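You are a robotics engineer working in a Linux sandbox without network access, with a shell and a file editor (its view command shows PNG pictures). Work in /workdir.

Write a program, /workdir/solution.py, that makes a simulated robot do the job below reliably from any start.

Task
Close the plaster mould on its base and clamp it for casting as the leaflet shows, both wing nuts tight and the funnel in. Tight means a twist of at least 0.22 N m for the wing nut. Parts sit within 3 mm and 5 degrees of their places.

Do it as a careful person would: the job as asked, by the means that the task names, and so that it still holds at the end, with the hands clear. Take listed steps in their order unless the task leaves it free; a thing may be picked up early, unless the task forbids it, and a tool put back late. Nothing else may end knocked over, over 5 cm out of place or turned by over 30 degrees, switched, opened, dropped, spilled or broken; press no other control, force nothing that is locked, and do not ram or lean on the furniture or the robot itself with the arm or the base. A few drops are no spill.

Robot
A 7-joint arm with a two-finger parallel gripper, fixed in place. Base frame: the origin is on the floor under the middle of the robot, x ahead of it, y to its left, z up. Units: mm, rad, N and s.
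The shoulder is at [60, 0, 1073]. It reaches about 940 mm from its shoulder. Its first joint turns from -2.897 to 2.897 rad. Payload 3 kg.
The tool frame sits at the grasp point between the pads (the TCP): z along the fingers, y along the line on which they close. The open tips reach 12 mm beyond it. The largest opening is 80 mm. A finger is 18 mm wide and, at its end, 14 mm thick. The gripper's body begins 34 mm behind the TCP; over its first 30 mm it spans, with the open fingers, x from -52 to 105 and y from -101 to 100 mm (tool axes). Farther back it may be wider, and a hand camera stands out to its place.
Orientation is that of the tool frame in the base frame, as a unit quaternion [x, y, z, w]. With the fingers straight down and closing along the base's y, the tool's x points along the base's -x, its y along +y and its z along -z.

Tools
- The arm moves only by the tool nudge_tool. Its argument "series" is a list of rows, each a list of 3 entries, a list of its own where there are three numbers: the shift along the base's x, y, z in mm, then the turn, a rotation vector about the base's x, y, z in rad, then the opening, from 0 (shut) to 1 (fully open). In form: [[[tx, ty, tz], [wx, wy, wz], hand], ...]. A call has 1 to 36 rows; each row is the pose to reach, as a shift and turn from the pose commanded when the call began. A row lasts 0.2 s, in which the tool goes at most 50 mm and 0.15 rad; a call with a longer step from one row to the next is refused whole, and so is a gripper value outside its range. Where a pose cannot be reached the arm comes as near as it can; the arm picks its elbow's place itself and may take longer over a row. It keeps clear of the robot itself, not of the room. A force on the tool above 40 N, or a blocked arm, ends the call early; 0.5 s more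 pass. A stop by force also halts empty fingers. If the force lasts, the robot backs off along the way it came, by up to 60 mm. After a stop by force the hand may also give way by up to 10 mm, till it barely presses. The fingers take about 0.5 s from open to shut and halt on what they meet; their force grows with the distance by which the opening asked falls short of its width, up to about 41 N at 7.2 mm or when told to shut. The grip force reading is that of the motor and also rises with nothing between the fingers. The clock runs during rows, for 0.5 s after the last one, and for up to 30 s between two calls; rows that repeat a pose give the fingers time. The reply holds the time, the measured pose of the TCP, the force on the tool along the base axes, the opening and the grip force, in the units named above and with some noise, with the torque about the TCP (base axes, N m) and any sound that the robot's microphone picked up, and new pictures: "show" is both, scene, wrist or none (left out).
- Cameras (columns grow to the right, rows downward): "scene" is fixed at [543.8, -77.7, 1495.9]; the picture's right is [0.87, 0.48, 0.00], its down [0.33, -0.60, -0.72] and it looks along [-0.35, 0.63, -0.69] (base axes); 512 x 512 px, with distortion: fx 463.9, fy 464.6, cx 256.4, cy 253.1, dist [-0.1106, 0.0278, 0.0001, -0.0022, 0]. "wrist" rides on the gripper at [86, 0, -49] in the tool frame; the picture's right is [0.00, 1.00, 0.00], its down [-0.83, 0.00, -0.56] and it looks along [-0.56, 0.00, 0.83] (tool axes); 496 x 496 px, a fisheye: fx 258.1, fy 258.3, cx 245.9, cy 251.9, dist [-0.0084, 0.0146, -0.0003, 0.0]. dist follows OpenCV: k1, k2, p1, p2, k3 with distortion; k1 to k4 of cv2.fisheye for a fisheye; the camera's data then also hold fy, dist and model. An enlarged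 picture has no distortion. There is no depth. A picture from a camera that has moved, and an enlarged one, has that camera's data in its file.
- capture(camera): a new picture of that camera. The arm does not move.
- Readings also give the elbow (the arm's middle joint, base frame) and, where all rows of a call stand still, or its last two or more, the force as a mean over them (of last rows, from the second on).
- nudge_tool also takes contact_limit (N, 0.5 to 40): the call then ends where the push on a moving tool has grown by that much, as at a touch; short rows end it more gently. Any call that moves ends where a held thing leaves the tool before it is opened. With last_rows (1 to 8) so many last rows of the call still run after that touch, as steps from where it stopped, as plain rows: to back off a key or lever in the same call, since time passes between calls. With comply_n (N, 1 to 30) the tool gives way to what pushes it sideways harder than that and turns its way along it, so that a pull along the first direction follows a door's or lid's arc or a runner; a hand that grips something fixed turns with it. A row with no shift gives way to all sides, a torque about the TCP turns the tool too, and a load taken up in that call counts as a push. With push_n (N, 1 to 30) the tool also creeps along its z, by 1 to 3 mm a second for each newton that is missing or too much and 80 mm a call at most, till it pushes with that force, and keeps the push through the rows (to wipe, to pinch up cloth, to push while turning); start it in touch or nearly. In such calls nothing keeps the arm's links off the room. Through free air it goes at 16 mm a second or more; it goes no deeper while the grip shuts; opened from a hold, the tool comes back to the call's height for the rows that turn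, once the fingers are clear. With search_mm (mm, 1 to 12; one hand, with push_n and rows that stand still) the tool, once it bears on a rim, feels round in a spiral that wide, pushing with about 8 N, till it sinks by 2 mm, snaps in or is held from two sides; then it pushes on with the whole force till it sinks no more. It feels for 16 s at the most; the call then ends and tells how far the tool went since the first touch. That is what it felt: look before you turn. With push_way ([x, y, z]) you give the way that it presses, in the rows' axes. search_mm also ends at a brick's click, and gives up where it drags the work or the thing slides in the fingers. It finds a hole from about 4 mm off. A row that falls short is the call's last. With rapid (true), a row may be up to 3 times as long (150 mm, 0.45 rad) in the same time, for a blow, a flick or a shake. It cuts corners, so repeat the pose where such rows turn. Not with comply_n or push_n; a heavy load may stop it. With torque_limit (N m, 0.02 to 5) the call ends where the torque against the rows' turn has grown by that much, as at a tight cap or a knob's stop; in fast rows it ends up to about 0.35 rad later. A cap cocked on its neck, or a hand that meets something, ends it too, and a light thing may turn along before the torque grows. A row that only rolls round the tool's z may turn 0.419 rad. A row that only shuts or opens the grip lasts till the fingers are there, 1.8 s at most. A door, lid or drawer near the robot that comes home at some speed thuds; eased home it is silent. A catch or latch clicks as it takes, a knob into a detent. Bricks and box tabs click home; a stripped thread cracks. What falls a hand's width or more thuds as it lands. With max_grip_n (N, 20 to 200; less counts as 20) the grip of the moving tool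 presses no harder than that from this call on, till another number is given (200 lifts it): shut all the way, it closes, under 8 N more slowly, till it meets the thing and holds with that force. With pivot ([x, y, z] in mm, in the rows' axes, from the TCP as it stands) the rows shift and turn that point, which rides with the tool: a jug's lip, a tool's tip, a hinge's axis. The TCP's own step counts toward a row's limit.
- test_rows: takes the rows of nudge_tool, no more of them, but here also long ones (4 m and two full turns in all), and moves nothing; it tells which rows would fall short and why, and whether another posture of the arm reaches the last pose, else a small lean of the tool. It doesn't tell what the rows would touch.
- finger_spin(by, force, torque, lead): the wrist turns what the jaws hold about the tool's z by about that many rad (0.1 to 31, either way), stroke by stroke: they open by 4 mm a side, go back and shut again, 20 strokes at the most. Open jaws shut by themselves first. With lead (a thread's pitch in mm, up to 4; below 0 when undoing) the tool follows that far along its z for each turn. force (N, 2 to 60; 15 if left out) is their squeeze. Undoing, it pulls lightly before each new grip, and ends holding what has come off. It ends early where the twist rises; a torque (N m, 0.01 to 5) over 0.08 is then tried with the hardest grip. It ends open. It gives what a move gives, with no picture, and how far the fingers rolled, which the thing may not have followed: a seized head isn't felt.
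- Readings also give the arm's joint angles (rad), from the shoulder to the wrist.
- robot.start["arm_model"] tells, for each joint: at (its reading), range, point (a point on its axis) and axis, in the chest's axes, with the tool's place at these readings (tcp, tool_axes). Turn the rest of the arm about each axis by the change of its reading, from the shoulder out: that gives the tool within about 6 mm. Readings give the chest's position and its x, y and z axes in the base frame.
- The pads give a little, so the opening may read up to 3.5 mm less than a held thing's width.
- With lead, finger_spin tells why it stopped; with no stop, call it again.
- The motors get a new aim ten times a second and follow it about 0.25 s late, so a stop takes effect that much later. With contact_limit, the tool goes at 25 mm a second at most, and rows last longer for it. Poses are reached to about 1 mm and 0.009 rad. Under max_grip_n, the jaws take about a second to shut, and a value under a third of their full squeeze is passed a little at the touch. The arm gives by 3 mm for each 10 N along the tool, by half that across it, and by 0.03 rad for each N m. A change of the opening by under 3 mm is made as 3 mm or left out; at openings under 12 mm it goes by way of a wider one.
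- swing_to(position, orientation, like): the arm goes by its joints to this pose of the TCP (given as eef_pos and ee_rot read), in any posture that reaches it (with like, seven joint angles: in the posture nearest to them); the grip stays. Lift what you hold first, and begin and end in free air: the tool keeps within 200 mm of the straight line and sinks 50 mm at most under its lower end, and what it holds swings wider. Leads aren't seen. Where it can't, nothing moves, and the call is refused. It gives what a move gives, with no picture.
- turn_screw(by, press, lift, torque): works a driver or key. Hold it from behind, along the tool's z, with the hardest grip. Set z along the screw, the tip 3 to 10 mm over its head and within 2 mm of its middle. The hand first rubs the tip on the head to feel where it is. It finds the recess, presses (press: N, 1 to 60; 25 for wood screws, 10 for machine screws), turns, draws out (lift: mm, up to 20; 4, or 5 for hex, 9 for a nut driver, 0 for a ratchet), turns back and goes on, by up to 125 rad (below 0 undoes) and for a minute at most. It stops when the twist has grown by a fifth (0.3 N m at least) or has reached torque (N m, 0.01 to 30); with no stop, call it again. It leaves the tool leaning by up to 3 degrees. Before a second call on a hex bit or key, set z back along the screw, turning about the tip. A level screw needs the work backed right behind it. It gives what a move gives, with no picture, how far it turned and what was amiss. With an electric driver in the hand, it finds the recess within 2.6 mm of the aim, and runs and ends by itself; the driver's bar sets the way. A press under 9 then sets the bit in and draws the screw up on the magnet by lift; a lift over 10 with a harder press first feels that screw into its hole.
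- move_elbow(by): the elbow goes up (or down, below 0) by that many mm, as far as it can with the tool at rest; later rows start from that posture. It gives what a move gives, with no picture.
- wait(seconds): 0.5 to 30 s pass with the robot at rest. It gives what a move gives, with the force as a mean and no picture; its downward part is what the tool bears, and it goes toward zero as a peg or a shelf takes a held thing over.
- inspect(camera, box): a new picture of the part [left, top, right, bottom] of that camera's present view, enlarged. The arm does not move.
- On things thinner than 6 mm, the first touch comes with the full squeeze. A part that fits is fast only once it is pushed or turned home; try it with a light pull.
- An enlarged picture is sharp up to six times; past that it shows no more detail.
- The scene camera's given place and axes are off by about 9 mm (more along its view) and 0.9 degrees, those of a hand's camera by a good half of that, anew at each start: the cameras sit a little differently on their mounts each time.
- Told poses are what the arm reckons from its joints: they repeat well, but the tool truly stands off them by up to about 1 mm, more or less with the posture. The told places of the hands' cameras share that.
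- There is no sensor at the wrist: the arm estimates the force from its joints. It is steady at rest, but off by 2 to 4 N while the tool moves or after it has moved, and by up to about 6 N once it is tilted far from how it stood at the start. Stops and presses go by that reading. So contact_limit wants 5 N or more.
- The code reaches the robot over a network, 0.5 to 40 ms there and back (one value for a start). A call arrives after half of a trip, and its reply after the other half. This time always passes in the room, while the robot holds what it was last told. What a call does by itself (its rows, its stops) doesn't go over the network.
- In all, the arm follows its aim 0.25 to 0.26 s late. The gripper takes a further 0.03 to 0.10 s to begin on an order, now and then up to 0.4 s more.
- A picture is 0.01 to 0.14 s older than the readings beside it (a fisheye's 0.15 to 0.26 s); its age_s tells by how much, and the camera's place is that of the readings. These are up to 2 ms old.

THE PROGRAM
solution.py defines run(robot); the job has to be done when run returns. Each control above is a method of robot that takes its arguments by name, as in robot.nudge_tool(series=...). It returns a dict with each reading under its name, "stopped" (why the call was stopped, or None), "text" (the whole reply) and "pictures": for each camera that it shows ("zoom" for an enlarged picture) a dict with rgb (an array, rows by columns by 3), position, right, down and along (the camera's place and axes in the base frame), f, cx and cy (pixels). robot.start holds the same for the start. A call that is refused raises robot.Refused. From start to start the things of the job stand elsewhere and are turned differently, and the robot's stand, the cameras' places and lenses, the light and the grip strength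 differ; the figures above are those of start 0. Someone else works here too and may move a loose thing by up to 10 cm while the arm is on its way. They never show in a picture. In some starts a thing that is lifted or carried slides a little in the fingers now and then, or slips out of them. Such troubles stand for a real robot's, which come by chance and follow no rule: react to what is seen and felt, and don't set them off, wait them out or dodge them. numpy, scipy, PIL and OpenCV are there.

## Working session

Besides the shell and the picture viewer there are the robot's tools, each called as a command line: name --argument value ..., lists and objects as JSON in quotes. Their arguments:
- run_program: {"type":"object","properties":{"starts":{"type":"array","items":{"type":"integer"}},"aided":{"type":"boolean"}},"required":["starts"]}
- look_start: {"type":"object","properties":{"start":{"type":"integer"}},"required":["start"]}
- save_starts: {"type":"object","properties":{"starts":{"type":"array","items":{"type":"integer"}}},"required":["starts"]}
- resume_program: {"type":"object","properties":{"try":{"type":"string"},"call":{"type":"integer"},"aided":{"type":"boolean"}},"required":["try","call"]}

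Start 0 reads:
time: 0.0
eef_pos: [-87.3, 404.3, 1033.0]
ee_rot: [0.001, 1.0, 0.0, 0.0]
ft_force: [0.0, 0.0, 0.0]
moment: [0.0, 0.0, 0.0]
gripper_width: 79.9
gripper_force: 0.1
joint angles: [1.698, -0.314, 0.216, 2.506, 0.084, 0.944, 1.857]
elbow: [45.1, -22.8, 1397.8]
chest position: [-0.2, 0.0, 1073.1]
chest axes: [[1.0, 0.0, 0.0], [0.0, 1.0, 0.0], [0.0, 0.0, 1.0]]
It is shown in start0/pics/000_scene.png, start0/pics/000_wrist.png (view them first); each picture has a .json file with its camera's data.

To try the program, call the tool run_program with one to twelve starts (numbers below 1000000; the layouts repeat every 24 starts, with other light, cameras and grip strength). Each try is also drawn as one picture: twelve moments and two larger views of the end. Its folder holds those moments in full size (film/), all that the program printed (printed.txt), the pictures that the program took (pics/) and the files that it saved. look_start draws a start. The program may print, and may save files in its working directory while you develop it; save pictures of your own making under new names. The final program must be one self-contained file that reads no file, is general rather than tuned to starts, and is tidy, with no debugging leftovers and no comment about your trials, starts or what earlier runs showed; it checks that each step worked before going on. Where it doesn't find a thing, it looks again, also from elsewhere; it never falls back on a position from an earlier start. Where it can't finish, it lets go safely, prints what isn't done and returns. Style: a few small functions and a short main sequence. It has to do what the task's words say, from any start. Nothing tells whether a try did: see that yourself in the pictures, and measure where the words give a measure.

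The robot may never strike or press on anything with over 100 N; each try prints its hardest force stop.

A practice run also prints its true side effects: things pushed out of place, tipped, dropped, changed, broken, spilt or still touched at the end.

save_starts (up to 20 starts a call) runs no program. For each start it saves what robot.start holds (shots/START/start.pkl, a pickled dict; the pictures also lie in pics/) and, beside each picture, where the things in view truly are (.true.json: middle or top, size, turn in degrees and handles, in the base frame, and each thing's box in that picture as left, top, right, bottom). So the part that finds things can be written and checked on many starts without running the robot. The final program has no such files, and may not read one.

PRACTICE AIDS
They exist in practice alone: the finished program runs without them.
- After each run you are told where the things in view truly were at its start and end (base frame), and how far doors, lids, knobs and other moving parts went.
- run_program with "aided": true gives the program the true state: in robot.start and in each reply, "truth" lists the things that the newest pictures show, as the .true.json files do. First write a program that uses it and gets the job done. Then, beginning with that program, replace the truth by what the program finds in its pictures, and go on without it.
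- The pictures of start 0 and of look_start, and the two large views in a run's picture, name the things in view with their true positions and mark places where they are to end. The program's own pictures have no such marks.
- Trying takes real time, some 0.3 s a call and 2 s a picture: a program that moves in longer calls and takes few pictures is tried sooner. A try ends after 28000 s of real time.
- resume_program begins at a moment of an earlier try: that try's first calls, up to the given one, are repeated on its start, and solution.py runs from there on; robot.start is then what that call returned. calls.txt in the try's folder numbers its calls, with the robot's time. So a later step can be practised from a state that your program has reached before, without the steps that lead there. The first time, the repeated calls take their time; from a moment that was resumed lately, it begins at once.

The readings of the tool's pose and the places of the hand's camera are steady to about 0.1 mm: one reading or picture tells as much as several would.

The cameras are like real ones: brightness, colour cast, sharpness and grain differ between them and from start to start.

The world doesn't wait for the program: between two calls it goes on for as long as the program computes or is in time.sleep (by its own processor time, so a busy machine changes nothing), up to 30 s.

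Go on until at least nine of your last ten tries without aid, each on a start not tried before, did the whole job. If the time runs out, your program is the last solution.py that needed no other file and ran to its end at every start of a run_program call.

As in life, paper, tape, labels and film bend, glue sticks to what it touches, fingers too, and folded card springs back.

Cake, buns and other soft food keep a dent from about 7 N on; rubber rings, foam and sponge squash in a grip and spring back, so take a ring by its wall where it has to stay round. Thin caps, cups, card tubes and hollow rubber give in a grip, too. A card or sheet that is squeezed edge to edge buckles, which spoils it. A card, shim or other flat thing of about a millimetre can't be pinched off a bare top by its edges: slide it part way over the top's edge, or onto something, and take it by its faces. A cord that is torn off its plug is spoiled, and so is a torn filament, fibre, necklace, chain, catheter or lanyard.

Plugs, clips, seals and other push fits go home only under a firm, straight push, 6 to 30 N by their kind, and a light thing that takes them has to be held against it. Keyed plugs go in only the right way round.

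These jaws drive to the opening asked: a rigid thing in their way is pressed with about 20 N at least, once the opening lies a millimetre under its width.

```bash
cd /workdir; ls -laR . | head -50; cat start0/pics/*.json; nproc; free -g; python3 -c "import cv2, scipy, numpy; print(cv2.__version__, scipy.__version__, numpy.__version__)"
```

```text
.:
total 16
drwxr-xr-x  4 agent agent 4096 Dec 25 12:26 .
drwxr-xr-x 22 root  root  4096 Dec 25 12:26 ..
drwxr-xr-x  2 agent agent 4096 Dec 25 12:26 pics
drwxr-xr-x  3 agent agent 4096 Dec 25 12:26 start0

./pics:
total 8
drwxr-xr-x 2 agent agent 4096 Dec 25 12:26 .
drwxr-xr-x 4 agent agent 4096 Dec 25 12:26 ..

./start0:
total 12
drwxr-xr-x 3 agent agent 4096 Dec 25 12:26 .
drwxr-xr-x 4 agent agent 4096 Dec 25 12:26 ..
drwxr-xr-x 2 agent agent 4096 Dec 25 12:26 pics

./start0/pics:
total 784
drwxr-xr-x 2 agent agent   4096 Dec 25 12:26 .
drwxr-xr-x 3 agent agent   4096 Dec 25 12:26 ..
-rw-r--r-- 1 agent agent    274 Jan  1  1970 000_scene.json
-rw-r--r-- 1 agent agent 402586 Jan  1  1970 000_scene.png
-rw-r--r-- 1 agent agent    270 Jan  1  1970 000_wrist.json
-rw-r--r-- 1 agent agent 380077 Jan  1  1970 000_wrist.png
{"position": [543.8, -77.7, 1495.9], "right": [0.8746, 0.4848, 0.0], "down": [0.3342, -0.6029, -0.7244], "along": [-0.3512, 0.6336, -0.6894], "f": 463.9, "cx": 256.4, "cy": 253.1, "fy": 464.6, "dist": [-0.1106, 0.0278, 0.0001, -0.0022, 0], "model": "radial", "age_s": 0.024}{"position": [-173.2, 405.2, 1081.3], "right": [0.0014, 1.0, -0.0013], "down": [0.8273, -0.0004, 0.5619], "along": [0.5619, -0.0019, -0.8273], "f": 258.1, "cx": 245.9, "cy": 251.9, "fy": 258.3, "dist": [-0.0084, 0.0146, -0.0003, 0.0], "model": "fisheye", "age_s": 0.183}2
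               total        used        free      shared  buff/cache   available
Mem:               3           0           3           0           0           3
Swap:              0           0           0
4.12.0 1.16.1 2.3.5
```

View /workdir/start0/pics/000_scene.png

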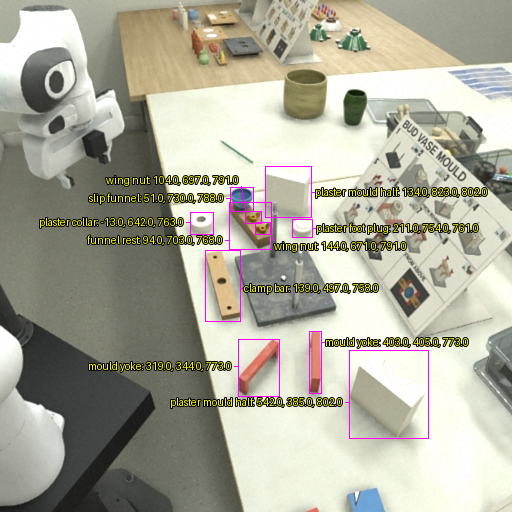

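View /workdir/start0/pics/000_wrist.png

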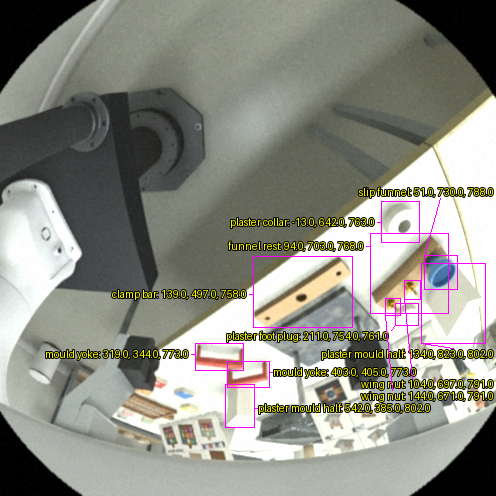

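save_starts --starts '[0,1,2,3,4,5,6,7,8,9,10,11]'

```text
shots/0: start.pkl, pics/000_scene.true.json, pics/000_wrist.true.json
shots/1: start.pkl, pics/000_scene.true.json, pics/000_wrist.true.json
shots/2: start.pkl, pics/000_scene.true.json, pics/000_wrist.true.json
shots/3: start.pkl, pics/000_scene.true.json, pics/000_wrist.true.json
shots/4: start.pkl, pics/000_scene.true.json, pics/000_wrist.true.json
shots/5: start.pkl, pics/000_scene.true.json, pics/000_wrist.true.json
shots/6: start.pkl, pics/000_scene.true.json, pics/000_wrist.true.json
shots/7: start.pkl, pics/000_scene.true.json, pics/000_wrist.true.json
shots/8: start.pkl, pics/000_scene.true.json, pics/000_wrist.true.json
shots/9: start.pkl, pics/000_scene.true.json, pics/000_wrist.true.json
shots/10: start.pkl, pics/000_scene.true.json, pics/000_wrist.true.json
shots/11: start.pkl, pics/000_scene.true.json, pics/000_wrist.true.json
```

```bash
cd /workdir; cat > solution.py <<'EOF'
import numpy as np, pickle
from PIL import Image
def run(robot):
    s = robot.start
    print({k: v for k, v in s.items() if k not in ('pictures',)})
    for i, box in enumerate([[330,110,512,335],[370,115,470,215],[330,180,430,280],[400,180,500,280],[370,240,470,340],[180,160,320,300],[230,230,345,345],[230,320,440,450]]):
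        r = robot.inspect(camera='scene', box=box)
        print(r['text'])
        p = r['pictures']['zoom']
        print({k: v for k, v in p.items() if k != 'rgb'}, p['rgb'].shape)
EOF
```

```text
(no output)
```

run_program --starts '[0]' --aided true

```text
start 0: the program ran to its end; ended at 0 s after 8 calls; force stops 0; side effects: none; picture: runs/002_start0/film.png
truly, at the start (base frame, mm): plaster foot plug middle [211.0, 754.0, 761.0], turned 126.0 degrees; plaster mould half middle [134.0, 823.0, 802.0], turned -173.0 degrees; plaster mould half middle [542.0, 385.0, 802.0], turned 162.0 degrees; mould yoke middle [319.0, 344.0, 773.0], turned -7.0 degrees; mould yoke middle [403.0, 405.0, 773.0], turned 25.0 degrees; plaster collar middle [-13.0, 642.0, 763.0], turned 72.0 degrees; clamp bar middle [139.0, 497.0, 758.0], turned -46.0 degrees; slip funnel middle [51.0, 730.0, 788.0], turned 148.0 degrees; wing nut middle [104.0, 697.0, 791.0], turned 58.0 degrees; wing nut middle [144.0, 671.0, 791.0], turned 58.0 degrees; funnel rest middle [94.0, 703.0, 768.0], turned -32.0 degrees
truly, at the end (base frame, mm): plaster foot plug middle [211.0, 754.0, 761.0], turned 126.0 degrees; plaster mould half middle [134.0, 823.0, 802.0], turned -173.0 degrees; plaster mould half middle [542.0, 385.0, 802.0], turned 162.0 degrees; mould yoke middle [319.0, 344.0, 773.0], turned -7.0 degrees; mould yoke middle [403.0, 405.0, 773.0], turned 25.0 degrees; plaster collar middle [-13.0, 642.0, 763.0], turned 72.0 degrees; clamp bar middle [139.0, 497.0, 758.0], turned -46.0 degrees; slip funnel middle [51.0, 730.0, 788.0], turned 148.0 degrees; wing nut middle [104.0, 697.0, 791.0], turned 58.0 degrees; wing nut middle [144.0, 671.0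, 791.0], turned 58.0 degrees; funnel rest middle [94.0, 703.0, 768.0], turned -32.0 degrees
alse, False, False, False, False, False], 'tcp': [-87.3, 404.2, -40.1], 'tool_axes': [[-1.0, 0.0012, 0.0008], [0.0012, 1.0, -0.0007], [-0.0008, -0.0007, -1.0]]}}
2.18 times; it has an f, cx and cy of its own
{'position': array([ 543.8,  -77.7, 1495.9]), 'right': array([0.8746, 0.4848, 0.    ]), 'down': array([ 0.3342, -0.6029, -0.7244]), 'along': array([-0.3512,  0.6336, -0.6894]), 'f': 1011.2, 'cx': -93.4, 'cy': 326.4, 'age_s': 0.044} (512, 512, 3)
4.78 times; it has an f, cx and cy of its own
{'position': array([ 543.8,  -77.7, 1495.9]), 'right': array([0.8746, 0.4848, 0.    ]), 'down': array([ 0.3342, -0.6029, -0.7244]), 'along': array([-0.3512,  0.6336, -0.6894]), 'f': 2218.3, 'cx': -548.2, 'cy': 689.3, 'age_s': 0.031} (512, 512, 3)
4.95 times; it has an f, cx and cy of its own
{'position': array([ 543.8,  -77.7, 1495.9]), 'right': array([0.8746, 0.4848, 0.    ]), 'down': array([ 0.3342, -0.6029, -0.7244]), 'along': array([-0.3512,  0.6336, -0.6894]), 'f': 2296.5, 'cx': -366.0, 'cy': 372.5, 'age_s': 0.041} (512, 512, 3)
4.77 times; it has an f, cx and cy of its own
{'position': array([ 543.8,  -77.7, 1495.9]), 'right': array([0.8746, 0.4848, 0.    ]), 'down': array([ 0.3342, -0.6029, -0.7244]), 'along': array([-0.3512,  0.6336, -0.6894]), 'f': 2211.2, 'cx': -693.6, 'cy': 370.1, 'age_s': 0.027} (512, 512, 3)
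4.84 times; it has an f, cx and cy of its own
{'position': array([ 543.8,  -77.7, 1495.9]), 'right': array([0.8746, 0.4848, 0.    ]), 'down': array([ 0.3342, -0.6029, -0.7244]), 'along': array([-0.3512,  0.6336, -0.6894]), 'f': 2245.6, 'cx': -554.5, 'cy': 72.1, 'age_s': 0.037} (512, 512, 3)
3.63 times; it has an f, cx and cy of its own
{'position': array([ 543.8,  -77.7, 1495.9]), 'right': array([0.8746, 0.4848, 0.    ]), 'down': array([ 0.3342, -0.6029, -0.7244]), 'along': array([-0.3512,  0.6336, -0.6894]), 'f': 1684.6, 'cx': 279.0, 'cy': 340.5, 'age_s': 0.024} (512, 512, 3)
4.41 times; it has an f, cx and cy of its own
{'position': array([ 543.8,  -77.7, 1495.9]), 'right': array([0.8746, 0.4848, 0.    ]), 'down': array([ 0.3342, -0.6029, -0.7244]), 'along': array([-0.3512,  0.6336, -0.6894]), 'f': 2047.4, 'cx': 116.7, 'cy': 102.7, 'age_s': 0.034} (512, 512, 3)
2.35 times; it has an f, cx and cy of its own
{'position': array([ 543.8,  -77.7, 1495.9]), 'right': array([0.8746, 0.4848, 0.    ]), 'down': array([ 0.3342, -0.6029, -0.7244]), 'along': array([-0.3512,  0.6336, -0.6894]), 'f': 1089.3, 'cx': 62.6, 'cy': -62.7, 'age_s': 0.054} (512, 512, 3)
```

```bash
cd /workdir; ls -R runs/002_start0 | head -50; head -c 9000 runs/002_start0/printed.txt; cat shots/0/pics/000_scene.true.json
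```

```text
runs/002_start0:
calls.txt
film
film.png
pics
printed.txt
solution.py

runs/002_start0/film:
00_0s.png
01_0s.png
02_0s.png
03_0s.png
04_0s.png
05_0s.png
06_0s.png
07_0s.png
08_0s.png
09_0s.png
10_0s.png
11_0s.png

runs/002_start0/pics:
000_scene.json
000_scene.png
000_wrist.json
000_wrist.png
001_zoom.json
001_zoom.png
002_zoom.json
002_zoom.png
003_zoom.json
003_zoom.png
004_zoom.json
004_zoom.png
005_zoom.json
005_zoom.png
006_zoom.json
006_zoom.png
007_zoom.json
007_zoom.png
008_zoom.json
008_zoom.png
{'stopped': None, 'text': 'time: 0.0\neef_pos: [-87.3, 404.3, 1033.0]\nee_rot: [0.001, 1.0, 0.0, 0.0]\nft_force: [0.0, 0.0, 0.0]\nmoment: [0.0, 0.0, 0.0]\ngripper_width: 79.9\ngripper_force: 0.1\njoint angles: [1.698, -0.314, 0.216, 2.506, 0.084, 0.944, 1.857]\nelbow: [45.1, -22.8, 1397.8]\nchest position: [-0.2, 0.0, 1073.1]\nchest axes: [[1.0, 0.0, 0.0], [0.0, 1.0, 0.0], [0.0, 0.0, 1.0]]', 'time': 0.0, 'eef_pos': [-87.3, 404.3, 1033.0], 'ee_rot': [0.001, 1.0, 0.0, 0.0], 'ft_force': [0.0, 0.0, 0.0], 'moment': [0.0, 0.0, 0.0], 'gripper_width': 79.9, 'gripper_force': 0.1, 'joint angles': [1.698, -0.314, 0.216, 2.506, 0.084, 0.944, 1.857], 'elbow': [45.1, -22.8, 1397.8], 'chest position': [-0.2, 0.0, 1073.1], 'chest axes': [[1.0, 0.0, 0.0], [0.0, 1.0, 0.0], [0.0, 0.0, 1.0]], 'truth': [{'name': 'plaster foot plug', 'centre': [211.0, 754.0, 761.0], 'size': [48.0, 48.0, 21.0], 'yaw': 126.0, 'tilt': 0, 'foot_top_z': [750.0, 771.0]}, {'name': 'plaster mould half', 'centre': [134.0, 823.0, 802.0], 'size': [104.0, 47.0, 105.0], 'yaw': -173.0, 'tilt': 0, 'foot_top_z': [750.0, 855.0]}, {'name': 'plaster mould half', 'centre': [542.0, 385.0, 802.0], 'size': [104.0, 47.0, 105.0], 'yaw': 162.0, 'tilt': 0, 'foot_top_z': [750.0, 855.0]}, {'name': 'mould yoke', 'centre': [319.0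, 344.0, 773.0], 'size': [16.0, 103.0, 47.0], 'yaw': -7.0, 'tilt': 0, 'foot_top_z': [750.0, 797.0]}, {'name': 'mould yoke', 'centre': [403.0, 405.0, 773.0], 'size': [16.0, 103.0, 47.0], 'yaw': 25.0, 'tilt': 0, 'foot_top_z': [750.0, 797.0]}, {'name': 'plaster collar', 'centre': [-13.0, 642.0, 763.0], 'size': [56.0, 56.0, 26.0], 'yaw': 72.0, 'tilt': 0, 'foot_top_z': [750.0, 776.0]}, {'name': 'clamp bar', 'centre': [139.0, 497.0, 758.0], 'size': [190.0, 38.0, 16.0], 'yaw': -46.0, 'tilt': 0, 'foot_top_z': [750.0, 766.0]}, {'name': 'slip funnel', 'centre': [51.0, 730.0, 788.0], 'size': [56.0, 56.0, 64.0], 'yaw': 148.0, 'tilt': 0, 'foot_top_z': [756.0, 820.0]}, {'name': 'wing nut', 'centre': [104.0, 697.0, 791.0], 'size': [40.0, 18.0, 23.0], 'yaw': 58.0, 'tilt': 0, 'foot_top_z': [780.0, 803.0]}, {'name': 'wing nut', 'centre': [144.0, 671.0, 791.0], 'size': [40.0, 18.0, 23.0], 'yaw': 58.0, 'tilt': 0, 'foot_top_z': [780.0, 803.0]}, {'name': 'funnel rest', 'centre': [94.0, 703.0, 768.0], 'size': [160.0, 44.0, 37.0], 'yaw': -32.0, 'tilt': 0, 'foot_top_z': [750.0, 787.0]}], 'arm_model': {'at': [1.69786, -0.31398, 0.21642, 2.50577, 0.08308, 0.94492, 1.85651], 'range': [[-2.86234, 2.86234], [-1.72788, 1.72788], [-2.86234, 2.86234], [0.10472, 3.03687], [-2.86234, 2.86234], [-0.57596, 3.12414], [-3.64774, 2.07694]], 'point': [[60.0, 0.0, 0.0], [60.0, 0.0, 0.0], [72.4, -96.8, 300.6], [45.1, -23.0, 325.4], [-62.5, 319.9, 167.0], [-62.5, 319.9, 167.0], [-87.2, 404.3, 59.9]], 'axis': [[0.0, 0.0, 1.0], [-0.9919, -0.1268, 0.0], [0.0391, -0.3063, 0.9511], [-0.9429, -0.3264, -0.0663], [-0.2279, 0.7775, -0.5862], [-0.9598, -0.2806, 0.001], [-0.0008, -0.0007, -1.0]], 'slides': [False, False, False, False, False, False, False], 'tcp': [-87.3, 404.2, -40.1], 'tool_axes': [[-1.0, 0.0012, 0.0008], [0.0012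, 1.0, -0.0007], [-0.0008, -0.0007, -1.0]]}}
2.18 times; it has an f, cx and cy of its own
{'position': array([ 543.8,  -77.7, 1495.9]), 'right': array([0.8746, 0.4848, 0.    ]), 'down': array([ 0.3342, -0.6029, -0.7244]), 'along': array([-0.3512,  0.6336, -0.6894]), 'f': 1011.2, 'cx': -93.4, 'cy': 326.4, 'age_s': 0.044} (512, 512, 3)
4.78 times; it has an f, cx and cy of its own
{'position': array([ 543.8,  -77.7, 1495.9]), 'right': array([0.8746, 0.4848, 0.    ]), 'down': array([ 0.3342, -0.6029, -0.7244]), 'along': array([-0.3512,  0.6336, -0.6894]), 'f': 2218.3, 'cx': -548.2, 'cy': 689.3, 'age_s': 0.031} (512, 512, 3)
4.95 times; it has an f, cx and cy of its own
{'position': array([ 543.8,  -77.7, 1495.9]), 'right': array([0.8746, 0.4848, 0.    ]), 'down': array([ 0.3342, -0.6029, -0.7244]), 'along': array([-0.3512,  0.6336, -0.6894]), 'f': 2296.5, 'cx': -366.0, 'cy': 372.5, 'age_s': 0.041} (512, 512, 3)
4.77 times; it has an f, cx and cy of its own
{'position': array([ 543.8,  -77.7, 1495.9]), 'right': array([0.8746, 0.4848, 0.    ]), 'down': array([ 0.3342, -0.6029, -0.7244]), 'along': array([-0.3512,  0.6336, -0.6894]), 'f': 2211.2, 'cx': -693.6, 'cy': 370.1, 'age_s': 0.027} (512, 512, 3)
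4.84 times; it has an f, cx and cy of its own
{'position': array([ 543.8,  -77.7, 1495.9]), 'right': array([0.8746, 0.4848, 0.    ]), 'down': array([ 0.3342, -0.6029, -0.7244]), 'along': array([-0.3512,  0.6336, -0.6894]), 'f': 2245.6, 'cx': -554.5, 'cy': 72.1, 'age_s': 0.037} (512, 512, 3)
3.63 times; it has an f, cx and cy of its own
{'position': array([ 543.8,  -77.7, 1495.9]), 'right': array([0.8746, 0.4848, 0.    ]), 'down': array([ 0.3342, -0.6029, -0.7244]), 'along': array([-0.3512,  0.6336, -0.6894]), 'f': 1684.6, 'cx': 279.0, 'cy': 340.5, 'age_s': 0.024} (512, 512, 3)
4.41 times; it has an f, cx and cy of its own
{'position': array([ 543.8,  -77.7, 1495.9]), 'right': array([0.8746, 0.4848, 0.    ]), 'down': array([ 0.3342, -0.6029, -0.7244]), 'along': array([-0.3512,  0.6336, -0.6894]), 'f': 2047.4, 'cx': 116.7, 'cy': 102.7, 'age_s': 0.034} (512, 512, 3)
2.35 times; it has an f, cx and cy of its own
{'position': array([ 543.8,  -77.7, 1495.9]), 'right': array([0.8746, 0.4848, 0.    ]), 'down': array([ 0.3342, -0.6029, -0.7244]), 'along': array([-0.3512,  0.6336, -0.6894]), 'f': 1089.3, 'cx': 62.6, 'cy': -62.7, 'age_s': 0.054} (512, 512, 3)
{"time_s": 0.0, "things": [{"name": "plaster foot plug", "centre": [211.0, 754.0, 761.0], "size": [48.0, 48.0, 21.0], "yaw": 126.0, "tilt": 0, "foot_top_z": [750.0, 771.0], "box": [292, 219, 312, 237]}, {"name": "plaster mould half", "centre": [134.0, 823.0, 802.0], "size": [104.0, 47.0, 105.0], "yaw": -173.0, "tilt": 0, "foot_top_z": [750.0, 855.0], "box": [265, 166, 311, 217]}, {"name": "plaster mould half", "centre": [542.0, 385.0, 802.0], "size": [104.0, 47.0, 105.0], "yaw": 162.0, "tilt": 0, "foot_top_z": [750.0, 855.0], "box": [349, 350, 428, 438]}, {"name": "mould yoke", "centre": [319.0, 344.0, 773.0], "size": [16.0, 103.0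, 47.0], "yaw": -7.0, "tilt": 0, "foot_top_z": [750.0, 797.0], "box": [238, 339, 279, 396]}, {"name": "mould yoke", "centre": [403.0, 405.0, 773.0], "size": [16.0, 103.0, 47.0], "yaw": 25.0, "tilt": 0, "foot_top_z": [750.0, 797.0], "box": [309, 331, 321, 393]}, {"name": "plaster collar", "centre": [-13.0, 642.0, 763.0], "size": [56.0, 56.0, 26.0], "yaw": 72.0, "tilt": 0, "foot_top_z": [750.0, 776.0], "box": [190, 212, 213, 234]}, {"name": "clamp bar", "centre": [139.0, 497.0, 758.0], "size": [190.0, 38.0, 16.0], "yaw": -46.0, "tilt": 0, "foot_top_z": [750.0, 766.0], "box": [205, 250, 240, 321]}, {"name": "slip funnel", "centre": [51.0, 730.0, 788.0], "size": [56.0, 56.0, 64.0], "yaw": 148.0, "tilt": 0, "foot_top_z": [756.0, 820.0], "box": [230, 187, 253, 211]}, {"name": "wing nut", "centre": [104.0, 697.0, 791.0], "size": [40.0, 18.0, 23.0], "yaw": 58.0, "tilt": 0, "foot_top_z": [780.0, 803.0], "box": [245, 211, 261, 223]}, {"name": "wing nut", "centre": [144.0, 671.0, 791.0], "size": [40.0, 18.0, 23.0], "yaw": 58.0, "tilt": 0, "foot_top_z": [780.0, 803.0], "box": [255, 222, 270, 234]}, {"name": "funnel rest", "centre": [94.0, 703.0, 768.0], "size": [160.0, 44.0, 37.0], "yaw": -32.0, "tilt": 0, "foot_top_z": [750.0, 787.0], "box": [229, 202, 271, 249]}]}
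```

```bash
cd /workdir; cat > mont.py <<'EOF'
import sys
from PIL import Image
def mont(files, out, cols=2, scale=1.0):
    ims=[Image.open(f).convert('RGB') for f in files]
    if scale!=1: ims=[i.resize((int(i.width*scale),int(i.height*scale)),Image.LANCZOS) for i in ims]
    w=max(i.width for i in ims);h=max(i.height for i in ims)
    rows=(len(ims)+cols-1)//cols
    M=Image.new('RGB',(w*cols,h*rows))
    for k,i in enumerate(ims): M.paste(i,((k%cols)*w,(k//cols)*h))
    M.save(out)
if __name__=='__main__':
    mont(sys.argv[4:],sys.argv[1],int(sys.argv[2]),float(sys.argv[3]))
EOF
mkdir -p v; python3 mont.py v/a.png 2 1.3 runs/002_start0/pics/00[1-4]_zoom.png;python3 mont.py v/b.png 2 1.3 runs/002_start0/pics/00[5-8]_zoom.png
```

```text
(no output)
```

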